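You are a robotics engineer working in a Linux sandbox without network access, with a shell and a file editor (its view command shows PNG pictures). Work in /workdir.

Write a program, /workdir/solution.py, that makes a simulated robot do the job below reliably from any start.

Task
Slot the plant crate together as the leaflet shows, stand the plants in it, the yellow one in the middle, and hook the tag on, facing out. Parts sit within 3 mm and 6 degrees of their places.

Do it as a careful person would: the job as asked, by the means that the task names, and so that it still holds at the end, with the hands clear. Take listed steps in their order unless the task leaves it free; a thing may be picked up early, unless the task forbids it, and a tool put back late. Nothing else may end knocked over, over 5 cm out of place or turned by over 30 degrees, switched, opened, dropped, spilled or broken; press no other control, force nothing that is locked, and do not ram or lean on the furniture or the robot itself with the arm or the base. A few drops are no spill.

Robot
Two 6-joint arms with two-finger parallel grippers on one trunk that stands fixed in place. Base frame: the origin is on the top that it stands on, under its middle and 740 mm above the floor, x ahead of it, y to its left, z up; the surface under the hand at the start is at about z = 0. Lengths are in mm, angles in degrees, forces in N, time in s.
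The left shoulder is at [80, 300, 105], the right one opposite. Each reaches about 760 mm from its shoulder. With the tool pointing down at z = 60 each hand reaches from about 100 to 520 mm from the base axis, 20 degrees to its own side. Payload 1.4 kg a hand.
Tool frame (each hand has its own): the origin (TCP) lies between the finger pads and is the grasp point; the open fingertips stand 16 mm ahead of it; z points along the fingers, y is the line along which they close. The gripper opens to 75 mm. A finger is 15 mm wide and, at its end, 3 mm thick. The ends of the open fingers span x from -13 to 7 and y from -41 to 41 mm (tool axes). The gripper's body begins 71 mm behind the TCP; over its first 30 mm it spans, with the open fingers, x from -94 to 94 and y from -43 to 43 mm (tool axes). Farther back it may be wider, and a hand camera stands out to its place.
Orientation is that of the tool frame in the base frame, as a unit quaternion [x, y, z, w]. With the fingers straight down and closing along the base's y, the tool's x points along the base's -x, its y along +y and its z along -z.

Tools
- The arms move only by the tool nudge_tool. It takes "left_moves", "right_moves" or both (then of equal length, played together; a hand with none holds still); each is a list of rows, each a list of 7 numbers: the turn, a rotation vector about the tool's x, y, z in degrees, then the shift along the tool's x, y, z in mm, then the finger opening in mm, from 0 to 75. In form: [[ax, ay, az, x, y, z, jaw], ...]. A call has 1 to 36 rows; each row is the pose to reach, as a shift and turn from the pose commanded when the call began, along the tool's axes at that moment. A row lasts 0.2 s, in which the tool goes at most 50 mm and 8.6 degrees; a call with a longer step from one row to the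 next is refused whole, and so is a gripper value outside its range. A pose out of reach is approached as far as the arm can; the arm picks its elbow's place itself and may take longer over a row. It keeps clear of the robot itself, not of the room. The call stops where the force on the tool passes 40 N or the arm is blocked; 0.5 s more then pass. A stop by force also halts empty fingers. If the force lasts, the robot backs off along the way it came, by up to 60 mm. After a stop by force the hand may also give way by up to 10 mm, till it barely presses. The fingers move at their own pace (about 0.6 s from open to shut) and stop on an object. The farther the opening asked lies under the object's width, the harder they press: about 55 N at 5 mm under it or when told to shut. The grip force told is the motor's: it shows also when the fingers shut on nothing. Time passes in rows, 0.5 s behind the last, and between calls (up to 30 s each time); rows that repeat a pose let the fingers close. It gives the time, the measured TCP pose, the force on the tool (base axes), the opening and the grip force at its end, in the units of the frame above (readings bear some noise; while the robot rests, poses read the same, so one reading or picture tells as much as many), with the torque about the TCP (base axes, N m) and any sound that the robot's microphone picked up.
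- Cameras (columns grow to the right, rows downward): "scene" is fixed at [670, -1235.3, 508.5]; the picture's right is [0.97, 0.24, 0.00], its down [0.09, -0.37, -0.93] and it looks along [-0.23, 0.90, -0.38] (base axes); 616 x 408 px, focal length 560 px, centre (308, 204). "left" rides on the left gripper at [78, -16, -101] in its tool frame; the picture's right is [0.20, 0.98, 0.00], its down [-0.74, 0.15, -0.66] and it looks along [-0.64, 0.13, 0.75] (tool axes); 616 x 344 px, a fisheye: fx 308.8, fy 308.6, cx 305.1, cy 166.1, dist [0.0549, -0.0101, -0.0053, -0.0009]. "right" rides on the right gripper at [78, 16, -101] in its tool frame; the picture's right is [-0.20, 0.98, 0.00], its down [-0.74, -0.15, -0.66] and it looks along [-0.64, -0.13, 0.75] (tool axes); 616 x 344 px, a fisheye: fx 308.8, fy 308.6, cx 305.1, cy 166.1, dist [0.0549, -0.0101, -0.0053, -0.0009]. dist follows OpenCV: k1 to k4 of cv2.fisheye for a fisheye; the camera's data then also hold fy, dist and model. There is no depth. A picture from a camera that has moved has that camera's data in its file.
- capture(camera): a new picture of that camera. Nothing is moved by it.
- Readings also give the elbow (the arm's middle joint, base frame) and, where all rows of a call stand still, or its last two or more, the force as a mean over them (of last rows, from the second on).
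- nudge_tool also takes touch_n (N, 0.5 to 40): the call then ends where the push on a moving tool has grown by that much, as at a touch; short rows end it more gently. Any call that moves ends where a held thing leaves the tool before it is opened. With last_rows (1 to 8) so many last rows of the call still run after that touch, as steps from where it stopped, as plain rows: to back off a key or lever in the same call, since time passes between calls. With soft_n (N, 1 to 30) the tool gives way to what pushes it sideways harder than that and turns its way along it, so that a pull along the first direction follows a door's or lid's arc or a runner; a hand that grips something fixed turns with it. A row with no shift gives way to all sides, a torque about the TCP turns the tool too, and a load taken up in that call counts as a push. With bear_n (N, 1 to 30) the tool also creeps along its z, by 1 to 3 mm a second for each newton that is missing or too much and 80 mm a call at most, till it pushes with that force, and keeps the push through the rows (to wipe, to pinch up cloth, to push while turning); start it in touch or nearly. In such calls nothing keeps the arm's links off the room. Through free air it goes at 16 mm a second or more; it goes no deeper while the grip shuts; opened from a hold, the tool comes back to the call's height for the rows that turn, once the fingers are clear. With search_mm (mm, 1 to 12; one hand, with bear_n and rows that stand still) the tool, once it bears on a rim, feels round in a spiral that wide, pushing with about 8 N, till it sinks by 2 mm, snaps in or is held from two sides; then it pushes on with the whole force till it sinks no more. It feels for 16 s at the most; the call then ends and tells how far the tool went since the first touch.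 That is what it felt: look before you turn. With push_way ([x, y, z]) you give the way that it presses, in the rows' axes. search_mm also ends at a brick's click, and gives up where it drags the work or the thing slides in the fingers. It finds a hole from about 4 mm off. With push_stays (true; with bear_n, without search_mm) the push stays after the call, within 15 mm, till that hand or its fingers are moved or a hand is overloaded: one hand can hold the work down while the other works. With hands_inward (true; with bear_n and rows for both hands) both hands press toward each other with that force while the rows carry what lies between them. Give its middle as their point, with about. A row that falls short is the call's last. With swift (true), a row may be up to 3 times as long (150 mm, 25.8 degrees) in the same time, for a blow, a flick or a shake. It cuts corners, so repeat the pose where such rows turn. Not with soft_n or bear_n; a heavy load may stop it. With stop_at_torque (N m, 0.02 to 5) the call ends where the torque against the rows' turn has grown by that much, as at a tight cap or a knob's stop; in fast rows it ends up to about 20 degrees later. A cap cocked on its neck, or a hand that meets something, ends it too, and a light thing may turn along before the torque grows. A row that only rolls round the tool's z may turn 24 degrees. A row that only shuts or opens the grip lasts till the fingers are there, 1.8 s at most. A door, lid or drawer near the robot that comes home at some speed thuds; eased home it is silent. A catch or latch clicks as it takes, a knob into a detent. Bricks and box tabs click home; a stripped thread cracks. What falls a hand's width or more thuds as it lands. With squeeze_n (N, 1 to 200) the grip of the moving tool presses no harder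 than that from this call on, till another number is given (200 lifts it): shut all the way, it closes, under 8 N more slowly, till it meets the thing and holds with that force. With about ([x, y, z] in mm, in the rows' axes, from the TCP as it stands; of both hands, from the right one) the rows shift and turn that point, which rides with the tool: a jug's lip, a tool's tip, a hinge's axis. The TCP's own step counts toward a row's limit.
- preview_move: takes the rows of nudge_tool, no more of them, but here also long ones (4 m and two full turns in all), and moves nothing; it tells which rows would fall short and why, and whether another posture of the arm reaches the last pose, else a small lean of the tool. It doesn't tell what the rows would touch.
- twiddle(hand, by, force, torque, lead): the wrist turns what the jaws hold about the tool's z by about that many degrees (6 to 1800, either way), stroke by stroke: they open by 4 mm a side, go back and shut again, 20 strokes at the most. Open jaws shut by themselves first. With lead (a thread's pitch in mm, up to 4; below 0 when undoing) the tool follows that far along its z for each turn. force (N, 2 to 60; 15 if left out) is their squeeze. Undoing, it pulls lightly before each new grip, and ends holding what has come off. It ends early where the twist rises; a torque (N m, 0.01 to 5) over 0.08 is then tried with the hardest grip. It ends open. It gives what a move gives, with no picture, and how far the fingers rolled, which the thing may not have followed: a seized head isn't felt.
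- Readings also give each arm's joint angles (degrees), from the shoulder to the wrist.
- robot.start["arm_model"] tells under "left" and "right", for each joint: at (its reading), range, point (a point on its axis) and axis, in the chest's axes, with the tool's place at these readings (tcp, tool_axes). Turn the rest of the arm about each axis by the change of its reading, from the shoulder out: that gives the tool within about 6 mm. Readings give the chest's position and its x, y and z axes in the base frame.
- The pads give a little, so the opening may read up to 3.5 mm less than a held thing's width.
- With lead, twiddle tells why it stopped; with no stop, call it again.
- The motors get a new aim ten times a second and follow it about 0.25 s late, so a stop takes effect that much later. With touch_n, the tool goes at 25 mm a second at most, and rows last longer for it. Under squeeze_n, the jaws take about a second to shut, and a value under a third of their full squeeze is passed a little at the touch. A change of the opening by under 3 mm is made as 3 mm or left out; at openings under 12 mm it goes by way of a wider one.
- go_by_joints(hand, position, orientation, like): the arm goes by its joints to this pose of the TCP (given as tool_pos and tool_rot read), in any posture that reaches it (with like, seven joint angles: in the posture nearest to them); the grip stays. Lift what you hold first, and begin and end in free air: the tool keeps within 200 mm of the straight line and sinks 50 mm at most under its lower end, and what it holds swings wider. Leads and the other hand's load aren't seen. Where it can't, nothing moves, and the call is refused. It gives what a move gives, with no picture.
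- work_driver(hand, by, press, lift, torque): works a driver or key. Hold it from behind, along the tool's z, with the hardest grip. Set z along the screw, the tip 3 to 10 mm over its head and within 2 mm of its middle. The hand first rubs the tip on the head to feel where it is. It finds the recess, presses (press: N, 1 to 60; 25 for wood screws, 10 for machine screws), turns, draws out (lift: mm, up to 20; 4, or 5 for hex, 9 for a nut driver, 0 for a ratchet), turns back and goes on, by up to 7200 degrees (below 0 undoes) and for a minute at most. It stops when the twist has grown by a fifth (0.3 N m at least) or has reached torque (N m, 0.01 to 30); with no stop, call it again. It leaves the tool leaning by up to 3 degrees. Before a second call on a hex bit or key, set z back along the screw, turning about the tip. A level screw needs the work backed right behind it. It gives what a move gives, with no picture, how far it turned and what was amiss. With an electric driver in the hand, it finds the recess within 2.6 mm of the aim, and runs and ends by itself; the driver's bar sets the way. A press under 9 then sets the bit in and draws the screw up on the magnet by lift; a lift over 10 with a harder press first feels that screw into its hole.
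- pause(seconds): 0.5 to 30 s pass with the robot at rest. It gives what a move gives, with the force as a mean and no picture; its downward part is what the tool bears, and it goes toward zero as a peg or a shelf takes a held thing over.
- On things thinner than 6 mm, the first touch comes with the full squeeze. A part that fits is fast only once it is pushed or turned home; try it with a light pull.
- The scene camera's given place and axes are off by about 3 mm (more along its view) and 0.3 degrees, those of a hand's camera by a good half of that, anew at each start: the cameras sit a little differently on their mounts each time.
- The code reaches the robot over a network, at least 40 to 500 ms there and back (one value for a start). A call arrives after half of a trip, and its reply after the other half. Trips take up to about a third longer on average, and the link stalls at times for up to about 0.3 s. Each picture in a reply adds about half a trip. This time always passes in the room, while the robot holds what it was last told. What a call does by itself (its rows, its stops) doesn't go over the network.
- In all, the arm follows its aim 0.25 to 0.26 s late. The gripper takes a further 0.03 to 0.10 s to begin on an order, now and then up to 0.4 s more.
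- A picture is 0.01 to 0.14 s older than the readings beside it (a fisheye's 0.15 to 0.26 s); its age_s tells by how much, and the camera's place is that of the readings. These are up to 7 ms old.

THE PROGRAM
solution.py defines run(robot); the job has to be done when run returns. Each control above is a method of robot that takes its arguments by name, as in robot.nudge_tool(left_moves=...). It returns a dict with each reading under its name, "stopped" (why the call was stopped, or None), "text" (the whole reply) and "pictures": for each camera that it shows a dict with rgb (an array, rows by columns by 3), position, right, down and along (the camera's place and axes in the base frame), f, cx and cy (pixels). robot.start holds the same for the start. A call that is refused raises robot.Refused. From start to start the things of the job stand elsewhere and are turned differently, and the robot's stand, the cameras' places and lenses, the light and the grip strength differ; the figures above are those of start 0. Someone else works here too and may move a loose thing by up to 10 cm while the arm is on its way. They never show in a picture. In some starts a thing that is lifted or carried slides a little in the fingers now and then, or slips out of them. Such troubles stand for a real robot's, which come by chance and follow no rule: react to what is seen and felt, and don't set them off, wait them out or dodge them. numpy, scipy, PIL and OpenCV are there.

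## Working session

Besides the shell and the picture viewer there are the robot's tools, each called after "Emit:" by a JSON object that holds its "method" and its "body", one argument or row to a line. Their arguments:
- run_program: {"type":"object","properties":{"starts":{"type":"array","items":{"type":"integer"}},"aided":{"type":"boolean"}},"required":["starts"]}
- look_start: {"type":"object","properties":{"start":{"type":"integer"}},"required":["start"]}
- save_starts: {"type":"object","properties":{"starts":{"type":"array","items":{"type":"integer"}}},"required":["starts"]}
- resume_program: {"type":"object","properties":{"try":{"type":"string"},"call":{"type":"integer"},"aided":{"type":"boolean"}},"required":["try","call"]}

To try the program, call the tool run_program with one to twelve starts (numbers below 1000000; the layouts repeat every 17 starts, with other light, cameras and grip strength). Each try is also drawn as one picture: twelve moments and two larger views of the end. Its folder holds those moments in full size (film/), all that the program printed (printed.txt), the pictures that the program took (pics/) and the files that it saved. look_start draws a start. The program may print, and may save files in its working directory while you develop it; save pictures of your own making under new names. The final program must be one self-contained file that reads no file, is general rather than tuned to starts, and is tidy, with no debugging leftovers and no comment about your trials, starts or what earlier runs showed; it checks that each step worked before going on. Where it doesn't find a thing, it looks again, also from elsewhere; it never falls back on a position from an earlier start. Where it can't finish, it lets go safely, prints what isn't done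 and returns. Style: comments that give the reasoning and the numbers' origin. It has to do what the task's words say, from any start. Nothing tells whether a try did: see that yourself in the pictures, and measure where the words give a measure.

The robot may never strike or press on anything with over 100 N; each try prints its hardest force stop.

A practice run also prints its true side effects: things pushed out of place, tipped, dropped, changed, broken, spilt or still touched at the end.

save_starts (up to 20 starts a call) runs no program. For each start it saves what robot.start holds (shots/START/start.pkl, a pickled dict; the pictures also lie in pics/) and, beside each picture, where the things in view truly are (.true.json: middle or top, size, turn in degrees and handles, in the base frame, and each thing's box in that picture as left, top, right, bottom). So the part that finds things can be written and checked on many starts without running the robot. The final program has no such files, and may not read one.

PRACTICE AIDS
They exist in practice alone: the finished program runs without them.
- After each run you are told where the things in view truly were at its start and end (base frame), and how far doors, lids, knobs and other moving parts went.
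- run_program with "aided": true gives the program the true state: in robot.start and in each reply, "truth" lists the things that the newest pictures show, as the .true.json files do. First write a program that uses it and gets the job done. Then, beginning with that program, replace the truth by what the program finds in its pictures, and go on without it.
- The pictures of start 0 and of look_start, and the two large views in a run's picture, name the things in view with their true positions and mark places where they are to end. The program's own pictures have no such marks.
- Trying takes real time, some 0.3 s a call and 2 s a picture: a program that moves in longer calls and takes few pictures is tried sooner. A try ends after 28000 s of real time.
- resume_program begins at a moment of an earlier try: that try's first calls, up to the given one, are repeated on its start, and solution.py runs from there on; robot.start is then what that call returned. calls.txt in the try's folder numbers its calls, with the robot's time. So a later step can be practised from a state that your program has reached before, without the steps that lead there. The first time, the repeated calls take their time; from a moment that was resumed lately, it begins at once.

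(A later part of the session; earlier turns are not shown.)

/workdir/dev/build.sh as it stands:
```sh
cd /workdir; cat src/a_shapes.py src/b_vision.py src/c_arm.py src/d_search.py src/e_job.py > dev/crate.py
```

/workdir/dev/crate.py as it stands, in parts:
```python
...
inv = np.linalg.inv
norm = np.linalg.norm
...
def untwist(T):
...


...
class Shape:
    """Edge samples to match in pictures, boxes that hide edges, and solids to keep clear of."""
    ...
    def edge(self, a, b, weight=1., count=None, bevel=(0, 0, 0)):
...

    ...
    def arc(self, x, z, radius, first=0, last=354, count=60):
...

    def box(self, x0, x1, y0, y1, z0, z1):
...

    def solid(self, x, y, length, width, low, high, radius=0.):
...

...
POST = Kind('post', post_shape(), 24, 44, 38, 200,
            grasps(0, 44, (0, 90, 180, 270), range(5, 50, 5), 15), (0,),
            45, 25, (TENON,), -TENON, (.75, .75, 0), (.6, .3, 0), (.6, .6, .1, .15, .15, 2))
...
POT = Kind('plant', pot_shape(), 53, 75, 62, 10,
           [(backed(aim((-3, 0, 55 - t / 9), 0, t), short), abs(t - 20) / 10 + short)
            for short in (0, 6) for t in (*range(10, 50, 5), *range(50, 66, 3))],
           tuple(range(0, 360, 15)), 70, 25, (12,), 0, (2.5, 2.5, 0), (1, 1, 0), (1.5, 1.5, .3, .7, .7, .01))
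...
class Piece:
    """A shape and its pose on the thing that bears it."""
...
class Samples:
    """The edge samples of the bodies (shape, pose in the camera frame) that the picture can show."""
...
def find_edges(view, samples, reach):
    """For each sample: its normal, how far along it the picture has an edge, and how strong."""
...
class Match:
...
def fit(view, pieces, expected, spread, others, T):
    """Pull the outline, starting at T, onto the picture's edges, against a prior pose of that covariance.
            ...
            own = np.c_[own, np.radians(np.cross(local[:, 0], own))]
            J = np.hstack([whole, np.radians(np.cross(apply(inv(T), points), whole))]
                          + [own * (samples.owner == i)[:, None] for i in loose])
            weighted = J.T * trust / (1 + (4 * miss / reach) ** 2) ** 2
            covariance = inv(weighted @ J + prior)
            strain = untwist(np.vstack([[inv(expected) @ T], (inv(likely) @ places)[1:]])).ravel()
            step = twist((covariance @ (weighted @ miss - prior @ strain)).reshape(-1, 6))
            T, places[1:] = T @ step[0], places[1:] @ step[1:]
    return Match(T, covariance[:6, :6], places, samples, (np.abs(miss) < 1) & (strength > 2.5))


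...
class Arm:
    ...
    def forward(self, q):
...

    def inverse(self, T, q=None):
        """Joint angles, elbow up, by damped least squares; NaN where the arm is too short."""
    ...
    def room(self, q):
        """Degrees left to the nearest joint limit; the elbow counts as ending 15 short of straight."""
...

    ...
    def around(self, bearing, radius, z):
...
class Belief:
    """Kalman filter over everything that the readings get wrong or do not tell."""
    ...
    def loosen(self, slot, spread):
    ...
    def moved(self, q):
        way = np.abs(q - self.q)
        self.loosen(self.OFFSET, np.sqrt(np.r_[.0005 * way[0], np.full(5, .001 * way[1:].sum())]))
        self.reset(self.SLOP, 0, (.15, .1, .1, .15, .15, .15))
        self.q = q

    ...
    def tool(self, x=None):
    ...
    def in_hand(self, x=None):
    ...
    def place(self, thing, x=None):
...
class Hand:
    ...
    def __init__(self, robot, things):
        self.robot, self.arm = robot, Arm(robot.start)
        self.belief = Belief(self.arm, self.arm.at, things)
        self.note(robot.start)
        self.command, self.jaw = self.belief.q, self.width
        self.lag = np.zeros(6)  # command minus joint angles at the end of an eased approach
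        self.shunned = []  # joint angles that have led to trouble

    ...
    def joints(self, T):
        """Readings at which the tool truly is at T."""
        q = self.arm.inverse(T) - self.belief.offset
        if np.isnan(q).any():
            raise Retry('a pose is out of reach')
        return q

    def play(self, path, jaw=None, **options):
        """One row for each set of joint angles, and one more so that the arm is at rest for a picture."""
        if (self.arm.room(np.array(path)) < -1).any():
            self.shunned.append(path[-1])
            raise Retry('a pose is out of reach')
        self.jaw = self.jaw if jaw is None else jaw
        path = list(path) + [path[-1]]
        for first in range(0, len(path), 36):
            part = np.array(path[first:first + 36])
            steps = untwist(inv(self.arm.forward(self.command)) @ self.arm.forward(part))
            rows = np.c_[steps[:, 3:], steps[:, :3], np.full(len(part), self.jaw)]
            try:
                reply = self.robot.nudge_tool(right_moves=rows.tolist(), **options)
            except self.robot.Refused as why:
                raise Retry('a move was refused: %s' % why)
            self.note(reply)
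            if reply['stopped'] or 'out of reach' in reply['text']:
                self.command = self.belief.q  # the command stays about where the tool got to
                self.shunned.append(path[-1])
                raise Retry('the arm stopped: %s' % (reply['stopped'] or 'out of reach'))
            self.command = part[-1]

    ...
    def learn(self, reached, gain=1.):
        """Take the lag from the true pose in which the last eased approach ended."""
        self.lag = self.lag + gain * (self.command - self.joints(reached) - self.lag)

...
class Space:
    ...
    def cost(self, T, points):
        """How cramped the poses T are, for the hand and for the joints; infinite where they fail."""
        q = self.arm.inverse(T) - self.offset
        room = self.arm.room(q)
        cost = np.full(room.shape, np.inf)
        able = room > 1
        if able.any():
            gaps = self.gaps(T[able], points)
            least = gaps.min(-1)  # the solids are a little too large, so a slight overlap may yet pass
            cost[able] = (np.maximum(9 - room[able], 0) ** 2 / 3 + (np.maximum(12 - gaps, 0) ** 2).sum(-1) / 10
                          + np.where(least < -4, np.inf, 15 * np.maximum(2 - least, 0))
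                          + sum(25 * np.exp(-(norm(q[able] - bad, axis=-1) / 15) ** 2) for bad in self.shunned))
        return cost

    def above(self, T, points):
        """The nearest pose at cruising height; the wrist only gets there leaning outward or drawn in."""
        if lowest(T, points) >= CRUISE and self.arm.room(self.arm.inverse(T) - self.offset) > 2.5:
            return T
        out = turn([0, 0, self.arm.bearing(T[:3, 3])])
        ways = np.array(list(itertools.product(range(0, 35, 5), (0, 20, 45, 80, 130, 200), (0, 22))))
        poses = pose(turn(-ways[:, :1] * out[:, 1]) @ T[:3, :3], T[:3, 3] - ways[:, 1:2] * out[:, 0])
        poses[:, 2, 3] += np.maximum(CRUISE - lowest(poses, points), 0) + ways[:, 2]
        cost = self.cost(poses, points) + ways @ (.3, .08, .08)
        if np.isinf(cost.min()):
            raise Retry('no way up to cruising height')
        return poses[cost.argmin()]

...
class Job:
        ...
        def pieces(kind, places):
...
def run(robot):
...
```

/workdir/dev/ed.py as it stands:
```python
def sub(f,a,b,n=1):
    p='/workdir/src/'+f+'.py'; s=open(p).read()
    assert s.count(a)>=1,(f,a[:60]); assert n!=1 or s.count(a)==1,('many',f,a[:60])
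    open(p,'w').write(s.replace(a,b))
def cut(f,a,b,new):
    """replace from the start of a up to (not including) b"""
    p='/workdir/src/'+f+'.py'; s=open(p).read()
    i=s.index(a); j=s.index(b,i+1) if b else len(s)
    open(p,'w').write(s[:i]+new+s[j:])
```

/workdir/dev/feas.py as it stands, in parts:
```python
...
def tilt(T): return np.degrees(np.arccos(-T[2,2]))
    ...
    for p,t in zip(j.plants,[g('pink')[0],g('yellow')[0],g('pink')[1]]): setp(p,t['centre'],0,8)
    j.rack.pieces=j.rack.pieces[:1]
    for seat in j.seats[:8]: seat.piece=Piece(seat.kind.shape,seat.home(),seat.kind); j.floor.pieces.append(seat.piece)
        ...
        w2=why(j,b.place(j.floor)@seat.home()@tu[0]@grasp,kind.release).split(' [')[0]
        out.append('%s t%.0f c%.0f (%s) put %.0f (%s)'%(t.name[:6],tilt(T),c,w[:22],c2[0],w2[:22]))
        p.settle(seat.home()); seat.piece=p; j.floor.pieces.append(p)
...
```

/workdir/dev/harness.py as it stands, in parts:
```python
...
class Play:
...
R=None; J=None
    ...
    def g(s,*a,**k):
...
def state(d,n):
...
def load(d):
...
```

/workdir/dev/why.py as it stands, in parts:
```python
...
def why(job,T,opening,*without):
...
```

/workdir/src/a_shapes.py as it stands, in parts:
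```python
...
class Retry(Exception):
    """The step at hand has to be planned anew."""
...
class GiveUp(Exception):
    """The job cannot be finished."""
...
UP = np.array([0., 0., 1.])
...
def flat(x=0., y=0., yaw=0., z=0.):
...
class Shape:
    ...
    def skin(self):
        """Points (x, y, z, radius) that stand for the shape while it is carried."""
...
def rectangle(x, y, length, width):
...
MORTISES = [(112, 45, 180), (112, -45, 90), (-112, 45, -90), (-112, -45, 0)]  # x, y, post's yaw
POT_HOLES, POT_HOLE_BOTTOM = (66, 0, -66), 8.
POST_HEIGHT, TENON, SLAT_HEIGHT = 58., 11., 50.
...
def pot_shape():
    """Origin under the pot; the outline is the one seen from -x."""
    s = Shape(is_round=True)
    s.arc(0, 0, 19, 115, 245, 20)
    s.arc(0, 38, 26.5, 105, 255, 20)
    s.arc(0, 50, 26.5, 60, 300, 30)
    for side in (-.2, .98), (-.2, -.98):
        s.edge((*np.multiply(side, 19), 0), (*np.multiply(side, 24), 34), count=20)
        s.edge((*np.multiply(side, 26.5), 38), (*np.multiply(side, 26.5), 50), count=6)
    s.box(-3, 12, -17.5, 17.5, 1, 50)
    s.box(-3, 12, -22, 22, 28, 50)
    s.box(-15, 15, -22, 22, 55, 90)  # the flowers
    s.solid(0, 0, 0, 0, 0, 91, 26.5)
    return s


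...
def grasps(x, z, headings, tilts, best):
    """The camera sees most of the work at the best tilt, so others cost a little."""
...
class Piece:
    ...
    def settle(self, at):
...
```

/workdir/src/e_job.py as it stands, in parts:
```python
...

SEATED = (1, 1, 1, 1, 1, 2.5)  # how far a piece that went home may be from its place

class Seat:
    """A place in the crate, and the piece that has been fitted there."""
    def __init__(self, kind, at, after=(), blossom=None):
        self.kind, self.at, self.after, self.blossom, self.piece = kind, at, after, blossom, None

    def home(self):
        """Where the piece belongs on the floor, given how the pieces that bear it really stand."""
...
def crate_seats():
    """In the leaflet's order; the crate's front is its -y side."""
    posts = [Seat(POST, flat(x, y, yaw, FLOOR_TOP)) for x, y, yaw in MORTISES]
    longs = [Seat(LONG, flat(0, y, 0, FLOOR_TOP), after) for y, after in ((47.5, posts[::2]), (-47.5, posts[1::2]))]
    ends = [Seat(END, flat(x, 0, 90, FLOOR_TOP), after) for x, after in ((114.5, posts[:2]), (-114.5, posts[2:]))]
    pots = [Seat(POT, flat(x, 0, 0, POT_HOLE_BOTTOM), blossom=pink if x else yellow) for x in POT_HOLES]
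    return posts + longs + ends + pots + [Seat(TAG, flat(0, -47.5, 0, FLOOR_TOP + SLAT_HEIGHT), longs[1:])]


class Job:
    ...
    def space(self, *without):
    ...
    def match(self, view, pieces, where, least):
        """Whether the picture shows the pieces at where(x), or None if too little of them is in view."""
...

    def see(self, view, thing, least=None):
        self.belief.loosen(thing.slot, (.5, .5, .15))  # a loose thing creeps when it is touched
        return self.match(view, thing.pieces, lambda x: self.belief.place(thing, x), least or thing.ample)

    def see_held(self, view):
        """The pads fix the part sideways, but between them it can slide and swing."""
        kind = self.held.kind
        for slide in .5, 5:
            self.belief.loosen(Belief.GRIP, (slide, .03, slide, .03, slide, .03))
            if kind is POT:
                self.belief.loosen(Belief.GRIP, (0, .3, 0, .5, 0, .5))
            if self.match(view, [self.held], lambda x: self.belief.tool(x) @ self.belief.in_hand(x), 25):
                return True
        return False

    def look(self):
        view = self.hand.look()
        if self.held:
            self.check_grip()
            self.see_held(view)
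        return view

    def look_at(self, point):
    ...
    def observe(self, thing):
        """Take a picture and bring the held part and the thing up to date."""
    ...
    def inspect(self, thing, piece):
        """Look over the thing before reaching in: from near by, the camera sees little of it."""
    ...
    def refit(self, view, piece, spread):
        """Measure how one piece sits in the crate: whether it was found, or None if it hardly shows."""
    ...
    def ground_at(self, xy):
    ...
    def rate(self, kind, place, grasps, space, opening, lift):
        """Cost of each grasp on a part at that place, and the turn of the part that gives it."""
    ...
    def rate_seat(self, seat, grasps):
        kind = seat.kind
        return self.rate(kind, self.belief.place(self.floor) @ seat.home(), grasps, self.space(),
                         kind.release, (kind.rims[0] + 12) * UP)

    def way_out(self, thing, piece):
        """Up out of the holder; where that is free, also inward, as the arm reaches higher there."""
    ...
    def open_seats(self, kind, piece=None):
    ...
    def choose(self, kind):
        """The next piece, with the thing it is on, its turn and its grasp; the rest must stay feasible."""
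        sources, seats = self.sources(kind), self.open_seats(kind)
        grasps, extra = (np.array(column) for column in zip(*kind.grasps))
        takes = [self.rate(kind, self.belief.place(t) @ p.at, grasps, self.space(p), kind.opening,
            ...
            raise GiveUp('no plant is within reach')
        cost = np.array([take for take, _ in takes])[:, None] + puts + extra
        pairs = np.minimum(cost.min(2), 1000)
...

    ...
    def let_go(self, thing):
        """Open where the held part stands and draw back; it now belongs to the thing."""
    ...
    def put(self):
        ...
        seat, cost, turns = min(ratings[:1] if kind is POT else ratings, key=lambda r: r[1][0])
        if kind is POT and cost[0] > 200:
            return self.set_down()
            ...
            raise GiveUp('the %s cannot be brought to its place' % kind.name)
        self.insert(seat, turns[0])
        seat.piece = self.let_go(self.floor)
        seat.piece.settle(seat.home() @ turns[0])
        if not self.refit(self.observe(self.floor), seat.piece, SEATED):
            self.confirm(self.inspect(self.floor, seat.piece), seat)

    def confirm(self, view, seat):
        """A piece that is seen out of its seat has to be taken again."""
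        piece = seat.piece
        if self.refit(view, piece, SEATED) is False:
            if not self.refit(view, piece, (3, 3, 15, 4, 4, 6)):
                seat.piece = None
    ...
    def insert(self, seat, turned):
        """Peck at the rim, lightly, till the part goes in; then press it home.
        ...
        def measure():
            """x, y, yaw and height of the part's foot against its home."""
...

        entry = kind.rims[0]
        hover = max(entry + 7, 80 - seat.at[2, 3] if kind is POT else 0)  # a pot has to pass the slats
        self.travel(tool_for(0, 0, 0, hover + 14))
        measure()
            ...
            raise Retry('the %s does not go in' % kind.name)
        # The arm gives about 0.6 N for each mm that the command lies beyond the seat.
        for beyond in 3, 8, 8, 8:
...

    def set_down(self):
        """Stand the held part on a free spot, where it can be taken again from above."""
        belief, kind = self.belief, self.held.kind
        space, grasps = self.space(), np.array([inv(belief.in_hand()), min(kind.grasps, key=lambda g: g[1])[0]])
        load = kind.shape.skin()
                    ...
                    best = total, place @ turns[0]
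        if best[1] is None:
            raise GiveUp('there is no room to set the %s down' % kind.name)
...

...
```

View /workdir/v/a.png

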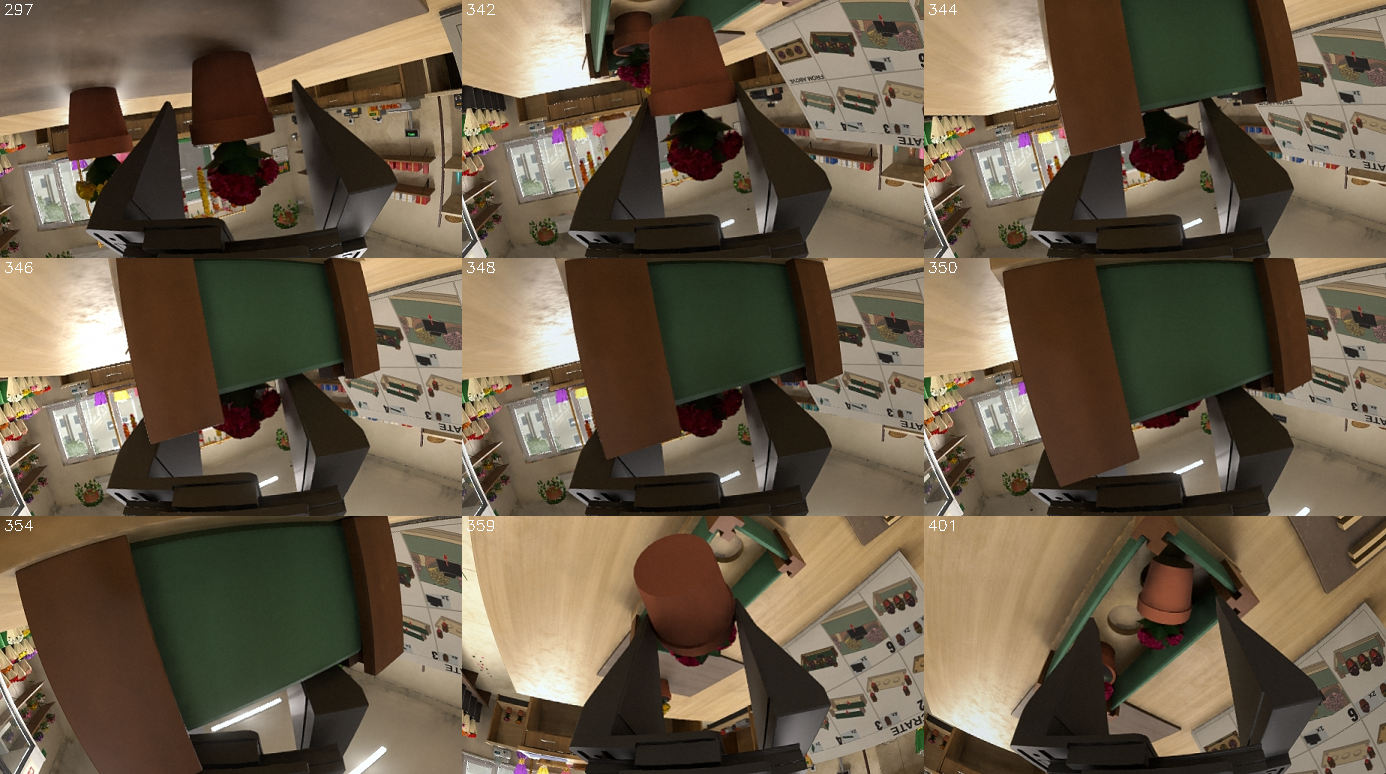

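```bash
cd /workdir && grep -n "TAKE\|INSERT\|locate" runs/013_start3/detail.txt | head -12; python3 - <<'E'
import sys; sys.path.insert(0,'/workdir/dev')
from why import *
S=pickle.load(open('runs/013_start3/states.pkl','rb')); print(list(S))
n=[k for k in S if k!='end'][3]
j=state('013_start3',n); b=j.belief; g=inv(b.in_hand())
for seat in j.open_seats(POST):
    print(seat.at[:2,3], j.rate_seat(seat,g[None])[0])
    for h in 0,23,32,40:
        T=b.place(j.floor)@seat.home()@flat(z=h)@g; print('  ',h,why(j,T,38))
L=pickle.load(open('runs/013_start15/log.pkl','rb'))
for i in 294,296,306,308,318,320,328,330,332,333:
    n,k,r=L[i]; print(i,n,r['right_tool_pos'],r['right_joint angles'],r['right_contact_force'],r['right_moment'])
E
grep "^\[29[4-9]\]\|^\[3[123][0-9]\]" runs/013_start15/detail.txt | grep "lag\|miss"
```

```text
1:[38] locate timber board True [235.7 -80.9 -49.1] 0.0 off [ 0.  -1.3 -0.3 -0.6  1.6  0.4]
2:[38] locate crate floor True [ 451.6 -298.2  -34.8] 0.0 off [ 0.  -1.3 -0.3 -0.6  1.6  0.4]
3:[38] locate plant board True [ 651.8 -509.3  -40.5] 0.0 off [ 0.  -1.3 -0.3 -0.6  1.6  0.4]
4:[38] locate pink plant True [ 600.9 -479.3   -0. ] 8.0 off [ 0.  -1.3 -0.3 -0.6  1.6  0.4]
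5:[38] locate yellow plant True [ 703.1 -539.8   -0. ] 8.0 off [ 0.  -1.3 -0.3 -0.6  1.6  0.4]
6:[38] locate other pink plant True [ 709.  -431.8   -0. ] 8.0 off [ 0.  -1.3 -0.3 -0.6  1.6  0.4]
7:[38] TAKE post timber board [ -78. -110.] heading 180 tilt 20 t 36.1 cpu 51
15:[49] INSERT post [112.  45.] turn 0
26:[57] INSERT post [-112.   45.] turn 0
51:[73] TAKE post timber board [  78. -110.] heading 180 tilt 20 t 130.5 cpu 57
59:[85] INSERT post [112.  45.] turn 0
66:[90] INSERT post [112.  45.] turn 0
[38, 46, 54, 73, 82, 87, 92, 97, 102, 107, 112, 116, 121, 'end']
[112.  45.] [1.5]
   0 room 16 gap 27 @crate floor [-2 55 39 72 99 31]
   23 room 7 gap 50 @crate floor [-2 59 26 81 99 31]
   32 room -90 gap 59 @crate floor
   40 room -90 gap 67 @crate floor
[112. -45.] [inf]
   0 room -21 gap 27 @crate floor [-10  66  17 109 107 116]
   23 room -90 gap 50 @crate floor
   32 room -90 gap 57 plant@pink plant
   40 room -90 gap 59 plant@pink plant
[-112.  -45.] [inf]
   0 room -26 gap 27 @crate floor [   4   12  106   81   76 -144]
   23 room -26 gap 50 @crate floor [   4   11  101   86   76 -144]
   32 room -26 gap 55 post@crate floor [   4   11  100   88   76 -144]
   40 room -26 gap 58 post@crate floor [   4   10   98   90   76 -144]
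294 nudge_tool [684.3, -403.6, 110.3] [-8.6, 46.0, 0.0, 58.6, 20.7, 94.0, 3.0] [2.6, -0.3, 0.6] [0.01, 0.04, 0.01]
296 nudge_tool [739.1, -414.3, 73.7] [-8.7, 69.9, 0.0, 22.6, 31.8, 94.1, 2.9] [-9.7, 2.0, -1.8] [-0.03, -0.08, 0.0]
306 nudge_tool [683.6, -404.6, 113.0] [-8.6, 45.4, 0.0, 59.4, 20.0, 94.1, 2.9] [9.3, -2.2, 1.9] [0.01, 0.13, 0.05]
308 nudge_tool [740.2, -414.9, 73.3] [-8.7, 70.9, 0.0, 20.6, 32.7, 94.3, 3.0] [-8.4, 1.3, -1.0] [-0.01, -0.09, -0.03]
318 nudge_tool [683.9, -402.6, 116.5] [-8.4, 45.6, 0.0, 58.1, 21.3, 94.5, 3.2] [0.7, -0.4, 1.1] [0.02, 0.07, 0.02]
320 nudge_tool [737.3, -414.3, 67.4] [-8.7, 69.3, 0.0, 24.7, 31.0, 94.4, 3.3] [-1.4, 0.9, -2.1] [0.03, 0.03, 0.0]
328 nudge_tool [685.8, -389.9, 111.1] [-4.5, 45.3, 0.0, 61.1, 17.5, 107.2, 12.2] [1.8, 0.3, 0.5] [0.02, 0.04, -0.01]
330 nudge_tool [742.7, -415.9, 74.5] [-6.6, 69.5, 0.0, 24.9, 28.4, 105.8, 10.7] [-9.3, 1.3, -1.0] [-0.01, -0.04, -0.02]
332 nudge_tool [744.4, -417.1, 73.7] [-6.6, 71.0, 0.0, 22.0, 29.6, 105.7, 10.7] [7.9, -0.5, 1.0] [0.0, 0.15, 0.01]
333 nudge_tool [744.4, -417.1, 73.7] [-6.6, 71.0, 0.0, 22.0, 29.6, 105.7, 10.7] [8.7, -0.7, 2.2] [0.0, 0.11, 0.03]
[321]   lag [ -1.  22. -51.  22.  -1.  -2.]
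[321]  miss [8.1 3.5 0.2 2.7 0.8 2.2] w 74.9
[331]   lag [ -2.   6. -15.   8.  -3.  -1.]
[335]  miss [-0.7  0.4  1.6 -0.5 -0.1 -0.2] w 51.4
```

```bash
cd /workdir && python3 dev/ov.py 013_start15 a.png 2.6 3 crop=220,0,420,260 gain=1.4 276 338 340 245 361 363; python3 dev/stats.py runs/012_start* runs/013_start*
```

```text
held Iend                        46 fail 8 seen [53. 55. 62.] share [0.65 0.71 0.82] d [0. 0. 1.]
held Ilong                       50 fail 8 seen [59. 63. 70.] share [0.7  0.79 0.9 ] d [0. 0. 1.]
held Iplant                      55 fail 35 seen [27. 48. 80.] share [0.6  0.68 0.74] d [0. 1. 1.]
held Ipost                       127 fail 0 seen [ 42.  61. 104.] share [0.69 0.83 0.87] d [ 0.  0. 14.]
held Tend                        16 fail 0 seen [64. 65. 68.] share [0.63 0.66 0.85] d [0. 1. 1.]
held Tlong                       16 fail 0 seen [58. 63. 70.] share [0.58 0.78 0.88] d [ 0.  1. 11.]
held Tplant                      17 fail 0 seen [68. 70. 84.] share [0.58 0.61 0.72] d [ 2.  9. 13.]
held Tpost                       40 fail 0 seen [62. 66. 96.] share [0.68 0.77 0.86] d [0. 2. 8.]
held Ttag                        2 fail 0 seen [92. 92. 93.] share [0.63 0.64 0.7 ] d [4. 6. 6.]
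refit end slat Iend              8 fail 0 seen [23. 26. 34.] share [0.8  0.81 0.86] d [0. 0. 0.]
refit long slat Ilong            8 fail 0 seen [23. 34. 50.] share [0.8  0.84 0.88] d [0. 0. 0.]
refit plant Iplant               9 fail 4 seen [29. 32. 37.] share [0.65 0.68 0.76] d [0. 2. 2.]
refit post Ipost                 19 fail 0 seen [ 62.  63. 103.] share [0.84 0.93 0.95] d [0. 0. 0.]
see crate floor Iend             54 fail 0 seen [208. 398. 552.] share [0.86 0.9  0.95] d [0. 2. 4.]
see crate floor Ilong            58 fail 0 seen [318. 362. 412.] share [0.92 0.95 0.97] d [0. 1. 1.]
see crate floor Iplant           64 fail 1 seen [107. 158. 264.] share [0.59 0.83 0.9 ] d [1. 2. 6.]
see crate floor Ipost            146 fail 0 seen [ 31.  48. 230.] share [0.85 0.9  0.94] d [0. 2. 3.]
see crate floor Tend             8 fail 0 seen [386. 392. 619.] share [0.94 0.94 0.95] d [3. 4. 4.]
see crate floor Tlong            8 fail 0 seen [340. 386. 528.] share [0.93 0.93 0.96] d [2. 2. 3.]
see crate floor Tplant           16 fail 1 seen [314. 399. 541.] share [0.8  0.82 0.87] d [ 1.  4. 33.]
see crate floor Tpost            20 fail 0 seen [111. 159. 246.] share [0.9  0.91 0.94] d [3. 5. 6.]
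see crate floor Ttag             1 fail 0 seen [613. 613. 613.] share [0.85 0.85 0.85] d [1. 1. 1.]
see plant Iend                   12 fail 4 seen [58. 65. 80.] share [0.63 0.65 0.85] d [ 1. 17. 24.]
see plant Iplant                 8 fail 1 seen [86. 86. 88.] share [0.78 0.78 0.79] d [1. 2. 2.]
see plant Tplant                 38 fail 2 seen [64. 76. 96.] share [0.66 0.75 0.86] d [1. 2. 8.]
see plant board Iend             4 fail 0 seen [187. 190. 197.] share [0.93 0.93 0.94] d [1. 3. 4.]
see plant board Iplant           6 fail 0 seen [209. 220. 242.] share [0.83 0.84 0.88] d [2. 4. 7.]
see plant board Tplant           5 fail 0 seen [156. 183. 225.] share [0.89 0.92 0.97] d [1. 5. 5.]
see plant board Ttag             3 fail 0 seen [202. 204. 214.] share [0.82 0.83 0.85] d [0. 1. 1.]
see timber board Tend            18 fail 0 seen [218. 234. 296.] share [0.78 0.81 0.9 ] d [1. 3. 6.]
see timber board Tlong           22 fail 0 seen [465. 518. 549.] share [0.81 0.87 0.9 ] d [1. 3. 7.]
see timber board Tpost           53 fail 0 seen [236. 317. 476.] share [0.83 0.87 0.93] d [ 1.  7. 12.]
```

View /workdir/v/a.png

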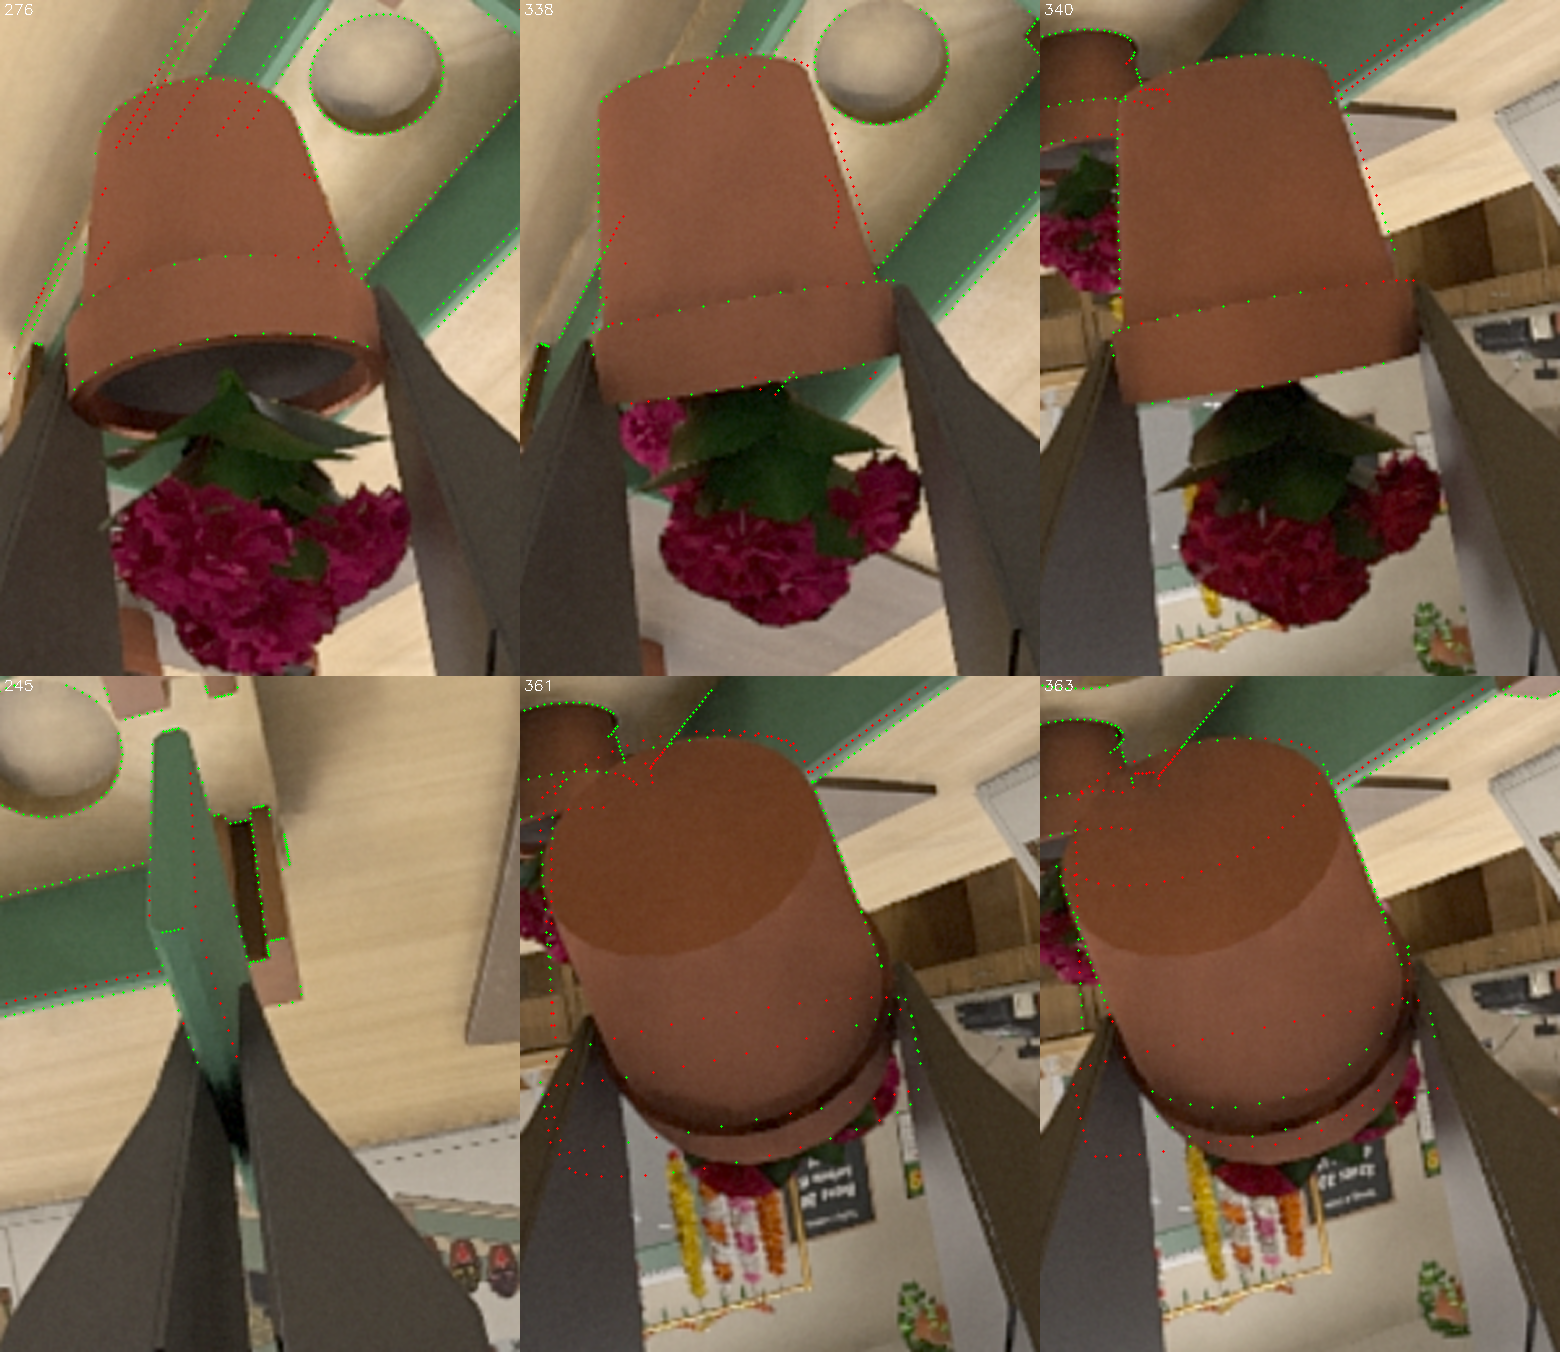

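```bash
cd /workdir && cat > /tmp/dump.py <<'E'
import sys; sys.path.insert(0,'/workdir/dev')
import harness,pickle,crate as C
D=[]
t0=harness._track
def tr(view,pieces,expected,spread,others,rng):
    m=t0(view,pieces,expected,spread,others,rng)
    if len(pieces)==1 and pieces[0].shape is C.POT.shape and m.seen>60 and m.share>.55:
        view.maps={}; D.append((len(harness.R.log)-1,view,m.T,spread,harness.J.held is not None))
    return m
harness._track=tr
sys.argv=['','013_start15']
harness.OUT=open('/dev/null','w')
L=harness.load('013_start15')[:345]
try: harness.run(harness.Play(L),False)
except Exception as e: print(e)
pickle.dump(D,open('/tmp/pots.pkl','wb')); print(len(D),[d[0] for d in D])
E
cp runs/013_start15/ov.pkl runs/013_start15/states.pkl /tmp/; python3 /tmp/dump.py | tail -1; cp /tmp/ov.pkl /tmp/states.pkl runs/013_start15/
cat > /tmp/cal.py <<'E'
import sys; sys.path.insert(0,'/workdir/dev')
import pickle,numpy as np
from crate import *
D=pickle.load(open('/tmp/pots.pkl','rb')); D=[d for d in D if norm(d[2][:3,3])<200]
def shape(r0,r1,rb,zb,zt,k):
    s = Shape(is_round=True)
    s.arc(0, 0, r0, 115, 245, 20); s.arc(0, zb, rb, 105, 255, 20); s.arc(0, zt, rb, 100, 260, 24)
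    for side in (-k, np.sqrt(1-k*k)), (-k, -np.sqrt(1-k*k)):
        s.edge((*np.multiply(side, r0), 0), (*np.multiply(side, r1), 34), count=20)
        s.edge((*np.multiply(side, rb), zb), (*np.multiply(side, rb), zt), count=6)
    s.box(-3, 12, -16.5, 16.5, 1, 50); s.solid(0,0,0,0,0,91,26.5)
    return s
def score(p,show=False):
    s=shape(*p); tot=[]
    for n,v,T,sp,h in D:
        m=fit(v,[Piece(s)],T,np.diag(np.square([.8,.8,.8,.5,.5,.01])),[],T)
        S=Samples(v,[(s,m.T)],[]); _,off,st=find_edges(v,S,3)
        tot.append(np.mean(np.exp(-(off/.7)**2)*(st>2.5)))
        if show: print(n,h,'%.2f %.2f'%(m.share,tot[-1]),np.round(untwist(inv(T)@m.T),1))
    return np.mean(tot)
p=np.array([19,24,26.5,38,50,.2]); best=score(p); print(len(D),best)
for it in range(3):
    for i in range(6):
        if i==4: continue
        for d in (-1,1):
            while True:
                q=p.copy(); q[i]+=d*(.03 if i==5 else .4/(it+1)); sc=score(q)
                if sc>best: best,p=sc,q
                else: break
    print(np.round(p,2),best,flush=True)
score(p,True)
E
python3 /tmp/cal.py
```

```text
48 [38, 38, 38, 38, 38, 38, 38, 38, 38, 38, 38, 38, 38, 38, 38, 38, 38, 262, 262, 265, 267, 269, 273, 276, 278, 280, 292, 292, 295, 297, 302, 304, 304, 307, 309, 314, 316, 316, 319, 321, 326, 326, 329, 331, 335, 338, 340, 342]
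14 0.7749186302196787
[19.   24.   26.5  38.   50.    0.14] 0.7824799151042308
[19.   24.   26.5  38.   50.    0.14] 0.7824799151042308
[19.   23.87 26.37 38.   50.    0.17] 0.7929959030880573
267 False 0.91 0.84 [-0.2  0.3  0.3 -0.2 -0.2 -0. ]
269 False 0.88 0.83 [-0.3  0.3  0.4 -0.3 -0.1 -0. ]
273 True 0.80 0.76 [-0.2  0.  -0.1  0.2  0.2 -0. ]
276 True 0.86 0.76 [ 0.1  0.1 -0.1  0.   0.   0. ]
278 True 0.89 0.79 [-0.2  0.  -0.1  0.   0.1  0. ]
280 True 0.88 0.82 [-0.2  0.  -0.  -0.   0.   0. ]
297 False 0.91 0.92 [ 0.3 -0.1 -0.1  0.   0.1  0. ]
309 False 0.95 0.93 [ 0.5 -0.1 -0.1 -0.   0.1 -0. ]
321 False 0.95 0.94 [ 0.4 -0.3 -0.1 -0.   0.1 -0. ]
331 False 0.96 0.94 [-0.   0.   0.  -0.1 -0.1 -0. ]
335 True 0.68 0.63 [ 0.1  0.  -0.1 -0.2  0.1  0. ]
338 True 0.68 0.65 [-0.1 -0.  -0.  -0.   0.1  0. ]
340 True 0.70 0.63 [-0.  -0.1 -0.  -0.   0.   0. ]
342 True 0.69 0.65 [ 0.  -0.1 -0.   0.1  0.1  0. ]
```

```bash
cd /workdir && cat > /tmp/e4.py <<'E'
import sys; sys.path.insert(0,'/workdir/dev')
from ed import *
sub('b_vision','''    return Match(T, covariance[:6, :6], places, samples, (np.abs(miss) < 1) & (strength > 2.5))''',
'''    allowed = .6 + .35 * view.focal[0] / norm(points, axis=1)  # pixels, and the outline's 0.35 mm
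    return Match(T, covariance[:6, :6], places, samples, (np.abs(miss) < allowed) & (strength > 2.5))''')
sub('a_shapes','''    for side in (-.2, .98), (-.2, -.98):''','''    for side in (-.17, .98), (-.17, -.98):''')
sub('c_arm','np.full(5, .001 * way[1:].sum())','np.full(5, .0025 * way[1:].sum())')
sub('c_arm','''        self.lag = self.lag + gain * (self.command - self.joints(reached) - self.lag)''',
'''        self.lag = np.clip(self.lag + gain * (self.command - self.joints(reached) - self.lag), -2, 2)''')
sub('c_arm','self.shunned = []  # joint angles that have led to trouble','self.shunned = []  # poses that have led to trouble')
sub('c_arm','''        if np.isnan(q).any():
            raise Retry('a pose is out of reach')
        return q
''','''        if np.isnan(q).any():
            self.balk(T.reshape(-1, 4, 4)[-1], 'a pose is out of reach')
        return q

    def balk(self, T, why):
        self.shunned.append(T)
        raise Retry(why)
''')
sub('c_arm','''        if (self.arm.room(np.array(path)) < -1).any():
            self.shunned.append(path[-1])
            raise Retry('a pose is out of reach')
''','''        goal = self.arm.forward(path[-1] + self.belief.offset)
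        if (self.arm.room(np.array(path)) < -2).any():
            self.balk(goal, 'a pose is out of reach')
''')
sub('c_arm','''                self.shunned.append(path[-1])
                raise Retry('the arm stopped: %s' % (reply['stopped'] or 'out of reach'))''','''                self.balk(goal, reply['stopped'] or 'a row fell short')''')
sub('c_arm','''                raise Retry('a move was refused: %s' % why)''','''                self.balk(goal, 'a move was refused: %s' % why)''')
cut('c_arm','        q = self.arm.inverse(T) - self.offset\n        room','    def above','''        room = self.arm.room(self.arm.inverse(T) - self.offset)
        cost = np.full(room.shape, np.inf)
        able = room > 2
        if able.any():
            gaps = self.gaps(T[able], points)
            least = gaps.min(-1)  # the solids are a little too large, so a slight overlap may yet pass
            cost[able] = (np.maximum(15 - room[able], 0) ** 2 / 10 + (np.maximum(12 - gaps, 0) ** 2).sum(-1) / 10
                          + np.where(least < -2, np.inf, 15 * np.maximum(2 - least, 0)))
            for bad in self.shunned:
                cost[able] += 25 * np.exp(-((untwist(inv(bad) @ T[able]) / np.repeat((50, 10), 3)) ** 2).sum(-1))
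        return cost

''')
sub('e_job','''        self.kind, self.at, self.after, self.blossom, self.piece = kind, at, after, blossom, None
''','''        self.kind, self.at, self.after, self.blossom, self.piece = kind, at, after, blossom, None
        self.hover = 80 - at[2, 3] if kind is POT else kind.rims[0] + 7  # a pot has to pass the posts
''')
sub('e_job','''    pots = [Seat(POT, flat(x, 0, 0, POT_HOLE_BOTTOM), blossom=pink if x else yellow) for x in POT_HOLES]''',
'''    # The near hole is the tightest for the hand, so it gets the nearest plant, which is held most steeply.
    pots = [Seat(POT, flat(x, 0, 0, POT_HOLE_BOTTOM), blossom=pink if x else yellow) for x in POT_HOLES]''')
sub('a_shapes','POT_HOLES, POT_HOLE_BOTTOM = (66, 0, -66), 8.','POT_HOLES, POT_HOLE_BOTTOM = (-66, 66, 0), 8.')
sub('e_job','kind.release, (kind.rims[0] + 12) * UP)','kind.release, (seat.hover + 16) * UP)')
cut('e_job','    def see(self','    def look(self','''    def see(self, view, thing, least=None):
        """A loose thing creeps when it is touched; at second thought, it or the arm's errors have jumped."""
        for creep, sag in (.5, 0), (4, .4):
            self.belief.loosen(thing.slot, (creep, creep, .3 * creep))
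            self.belief.loosen(Belief.OFFSET, (0, sag, sag, sag, sag, sag))
            seen = self.match(view, thing.pieces, lambda x: self.belief.place(thing, x), least or thing.ample)
            if seen is not False:
                break
        return seen

    def see_held(self, view):
        """The pads fix the part sideways, but between them it can slide and swing."""
        for slide, swing in (.5, .5), (5, 5), (6, 20):
            self.belief.loosen(Belief.GRIP, (slide, .03, slide, .03, swing, .03))
            if self.held.kind is POT:
                self.belief.loosen(Belief.GRIP, (0, .3, 0, .5, 0, .5))
            seen = self.match(view, [self.held], lambda x: self.belief.tool(x) @ self.belief.in_hand(x), 25)
            if seen is not False:
                break
        return seen

''')
cut('e_job','        if kind is POT:\n            # Nearest first','        cost = np.array([take for','''        if kind is POT:
            # One that is too far for a grasp that also suits the crate is taken anyhow, and set down nearer.
            for (seat, put), (source, take) in itertools.product(zip(seats, puts), zip(sources, takes)):
                cost = take[0] + extra + np.minimum(put, 2 * CRAMPED)
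                if seat.blossom is self.blossom[source[1]] and cost.min() < 4 * CRAMPED:
                    return (*source, take[1][cost.argmin()], grasps[cost.argmin()])
            raise GiveUp('no plant is within reach')
''')
sub('e_job','''SEATED = (''','''CRAMPED = 35.  # the cost of a pose in which the hand has 2 mm of air on two sides
SEATED = (''')
sub('e_job','if kind is POT and cost[0] > 200:','if kind is POT and cost[0] > CRAMPED and (grasp[0, 2, 2] > -.8 or np.isinf(cost[0])):')
sub('e_job','''        entry = kind.rims[0]
        hover = max(entry + 7, 80 - seat.at[2, 3] if kind is POT else 0)  # a pot has to pass the slats
''','''        entry, hover = kind.rims[0], seat.hover
''')
cut('e_job','        # The arm gives about 0.6','    def set_down','''        # The arm gives about 0.6 N for each mm that the command lies beyond the seat.  Where it is
        # blocked it slides off sideways, so the push ends there: the part drops the last bit by itself.
        for beyond in (2,) if kind is POT else (3, 6, 6, 6):
            hand.slide(-(error[3] + beyond) * UP, 6)
            error = measure()
            if error[3] < 1.5 or norm(error[:2]) > 4:
                break
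        if error[3] > 8:
            raise Retry('the %s does not go home' % kind.name)
        return max(error[3], 0)

''')
sub('e_job','''        self.insert(seat, turns[0])
        seat.piece = self.let_go(self.floor)
        seat.piece.settle(seat.home() @ turns[0])
        if not self.refit(self.observe(self.floor), seat.piece, SEATED):
            self.confirm(self.inspect(self.floor, seat.piece), seat)

    def confirm(self, view, seat):
        """A piece that is seen out of its seat has to be taken again."""
        piece = seat.piece
        if self.refit(view, piece, SEATED) is False:
''','''        height = self.insert(seat, turns[0])
        seat.piece = self.let_go(self.floor)
        seat.piece.settle(seat.home() @ turns[0])
        if not self.refit(self.observe(self.floor), seat.piece, SEATED) or height > 2.5:
            self.confirm(self.inspect(self.floor, seat.piece), seat, height > 2.5 and kind is not POT)

    def confirm(self, view, seat, doubtful=False):
        """A piece that is seen out of its seat has to be taken again."""
        piece = seat.piece
        if doubtful or self.refit(view, piece, SEATED) is False:
''')
cut('e_job','        space, grasps = self.space(), np.array([inv(belief.in_hand()), min(','        if best[1] is None:','''        space, grasp, load = self.space(), inv(belief.in_hand()), kind.shape.skin()
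        heading = np.degrees(np.arctan2(-grasp[0, 1], grasp[1, 1]))
        best = np.inf, None
        for bearing, radius in itertools.product(range(-70, 20, 5), range(330, 500, 30)):
            xy = self.arm.around(bearing, radius, 0)[:2]
            grounds = {self.ground_at(xy + d) for d in rectangle(0, 0, 60, 60)}
            place = flat(*xy, bearing - heading, max(grounds) - load[:, 2].min())
            if len(grounds) == 1 and space.gaps(place, load + (0, 0, 25, 0)).min() > 22:
                cost, turns = self.rate(kind, place, grasp[None], space, kind.opening, 30 * UP)
                total = cost[0] + norm(place[:3, 3] - belief.tool()[:3, 3]) / 50
                if total < best[0]:
                    best = total, place @ turns[0]
''')
E
python3 /tmp/e4.py; sh dev/build.sh; sed -i 's/print(s,. | ..join(out\[1:\]))/print(s," | ".join(out))/; s/c%.0f (%s) put %.0f (%s)/c%.0f%s put %.0f (%s)/; s/w\[:22\],c2\[0\],w2\[:22\]/"",c2[0],w2[:19]/' dev/feas.py; python3 dev/feas.py $(seq 0 16)
```

```text
0 pink p t30 c0 put 8 (room 41 gap 5 post@) | other  t50 c1 put 15 (room 60 gap 3 long ) | yellow t53 c1 put 16 (room 43 gap 3 plant) | plant  t32 c0 put 8 (room 51 gap 5 plant)
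1 pink p t30 c0 put 8 (room 35 gap 3 long ) | other  t45 c1 put 11 (room 56 gap 4 post@) | yellow t53 c0 put 16 (room 44 gap 3 plant) | plant  t35 c0 put 8 (room 42 gap 5 plant)
2 pink p t30 c0 put 4 (room 36 gap 5 end s) | other  t45 c1 put 11 (room 53 gap 4 post@) | yellow t56 c0 put 19 (room 29 gap 3 plant) | plant  t35 c0 put 8 (room 41 gap 5 plant)
3 pink p t30 c0 put 8 (room 38 gap 5 post@) | other  t50 c0 put 15 (room 60 gap 3 long ) | yellow t53 c0 put 16 (room 39 gap 3 plant) | plant  t32 c0 put 8 (room 54 gap 5 plant)
4 pink p t25 c0 put 5 (room 44 gap 7 end s) | other  t45 c0 put 11 (room 62 gap 4 post@) | yellow t50 c0 put 16 (room 54 gap 3 plant) | plant  t32 c0 put 8 (room 41 gap 5 plant)
5 pink p t30 c0 put 8 (room 39 gap 3 long ) | other  t53 c0 put 11 (room 35 gap 3 long ) | yellow t53 c0 put 16 (room 34 gap 3 plant) | plant  t32 c0 put 8 (room 37 gap 5 plant)
6 pink p t30 c0 put 9 (room 32 gap 5 post@) | other  t40 c0 put 9 (room 61 gap 3 post@) | yellow t56 c0 put 17 (room 33 gap 3 plant) | plant  t42 c0 put 13 (room 44 gap 4 plant)
7 pink p t30 c0 put 8 (room 33 gap 3 long ) | other  t53 c0 put 11 (room 49 gap 3 long ) | yellow t59 c0 put 18 (room 42 gap 3 plant) | plant  t40 c0 put 10 (room 46 gap 4 plant)
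8 pink p t30 c0 put 8 (room 45 gap 5 post@) | other  t50 c0 put 11 (room 43 gap 3 long ) | yellow t53 c0 put 16 (room 42 gap 3 plant) | plant  t30 c0 put 8 (room 47 gap 4 plant)
9 pink p t30 c0 put 8 (room 41 gap 5 post@) | other  t45 c1 put 11 (room 52 gap 4 post@) | yellow t56 c0 put 17 (room 37 gap 3 plant) | plant  t38 c0 put 10 (room 47 gap 3 plant)
10 pink p t30 c0 put 8 (room 45 gap 5 post@) | other  t53 c1 put 11 (room 43 gap 3 long ) | yellow t56 c0 put 17 (room 40 gap 3 plant) | plant  t35 c0 put 8 (room 52 gap 5 plant)
11 pink p t30 c0 put 8 (room 46 gap 5 post@) | other  t53 c0 put 11 (room 35 gap 3 long ) | yellow t53 c0 put 16 (room 37 gap 3 plant) | plant  t30 c0 put 8 (room 45 gap 4 plant)
12 pink p t30 c0 put 8 (room 36 gap 3 long ) | other  t50 c0 put 15 (room 35 gap 3 long ) | yellow t53 c0 put 16 (room 32 gap 3 plant) | plant  t32 c0 put 8 (room 41 gap 5 plant)
13 pink p t25 c0 put 5 (room 47 gap 7 end s) | other  t50 c0 put 15 (room 42 gap 3 long ) | yellow t50 c0 put 16 (room 41 gap 3 plant) | plant  t30 c0 put 8 (room 41 gap 4 plant)
14 pink p t30 c0 put 8 (room 38 gap 3 long ) | other  t50 c0 put 11 (room 45 gap 3 long ) | yellow t56 c0 put 17 (room 37 gap 3 plant) | plant  t32 c0 put 8 (room 38 gap 5 plant)
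15 pink p t40 c0 put 9 (room 35 gap 3 post@) | other  t56 c0 put 16 (room 42 gap 2 long ) | yellow t56 c0 put 17 (room 39 gap 3 plant) | plant  t32 c41 put 8 (room 51 gap 5 plant)
16 pink p t25 c0 put 5 (room 42 gap 7 end s) | other  t45 c0 put 11 (room 50 gap 4 post@) | yellow t50 c0 put 16 (room 46 gap 3 plant) | plant  t32 c0 put 8 (room 50 gap 5 plant)
```

```bash
cd /workdir && python3 - <<'E'
s=open('dev/feas.py').read()
i=s.index("    j.rack.pieces=j.rack.pieces[:1]")
s=s[:i]+'''    out=[]
    for kind in [POST]*4+[LONG]*2+[END]*2:
        t,p,turned,grasp=j.choose(kind); T=b.place(t)@p.at@turned@grasp
        c=j.rate(kind,b.place(t)@p.at,grasp[None],j.space(p),kind.opening,j.way_out(t,p))[0][0]
        t.pieces.remove(p); seat,c2,tu=min(((s_,*j.rate_seat(s_,grasp[None])) for s_ in j.open_seats(kind)),key=lambda r:r[1][0])
        out.append('%s%d t%.0f %.0f/%.0f'%(kind.name[0],j.seats.index(seat),tilt(T),c,c2[0]))
        p.settle(seat.home()@tu[0]); seat.piece=p; j.floor.pieces.append(p)
    print(s,' | '.join(out),flush=True)
'''
open('dev/feas2.py','w').write(s)
E
python3 dev/feas2.py $(seq 0 16)
```

```text
Traceback (most recent call last):
  File "/workdir/dev/feas2.py", line 18, in <module>
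    t,p,turned,grasp=j.choose(kind); T=b.place(t)@p.at@turned@grasp
                     ~~~~~~~~^^^^^^
  File "/workdir/dev/crate.py", line 1403, in choose
    raise GiveUp('no grasp takes a %s to its place' % kind.name)
crate.GiveUp: no grasp takes a post to its place
```

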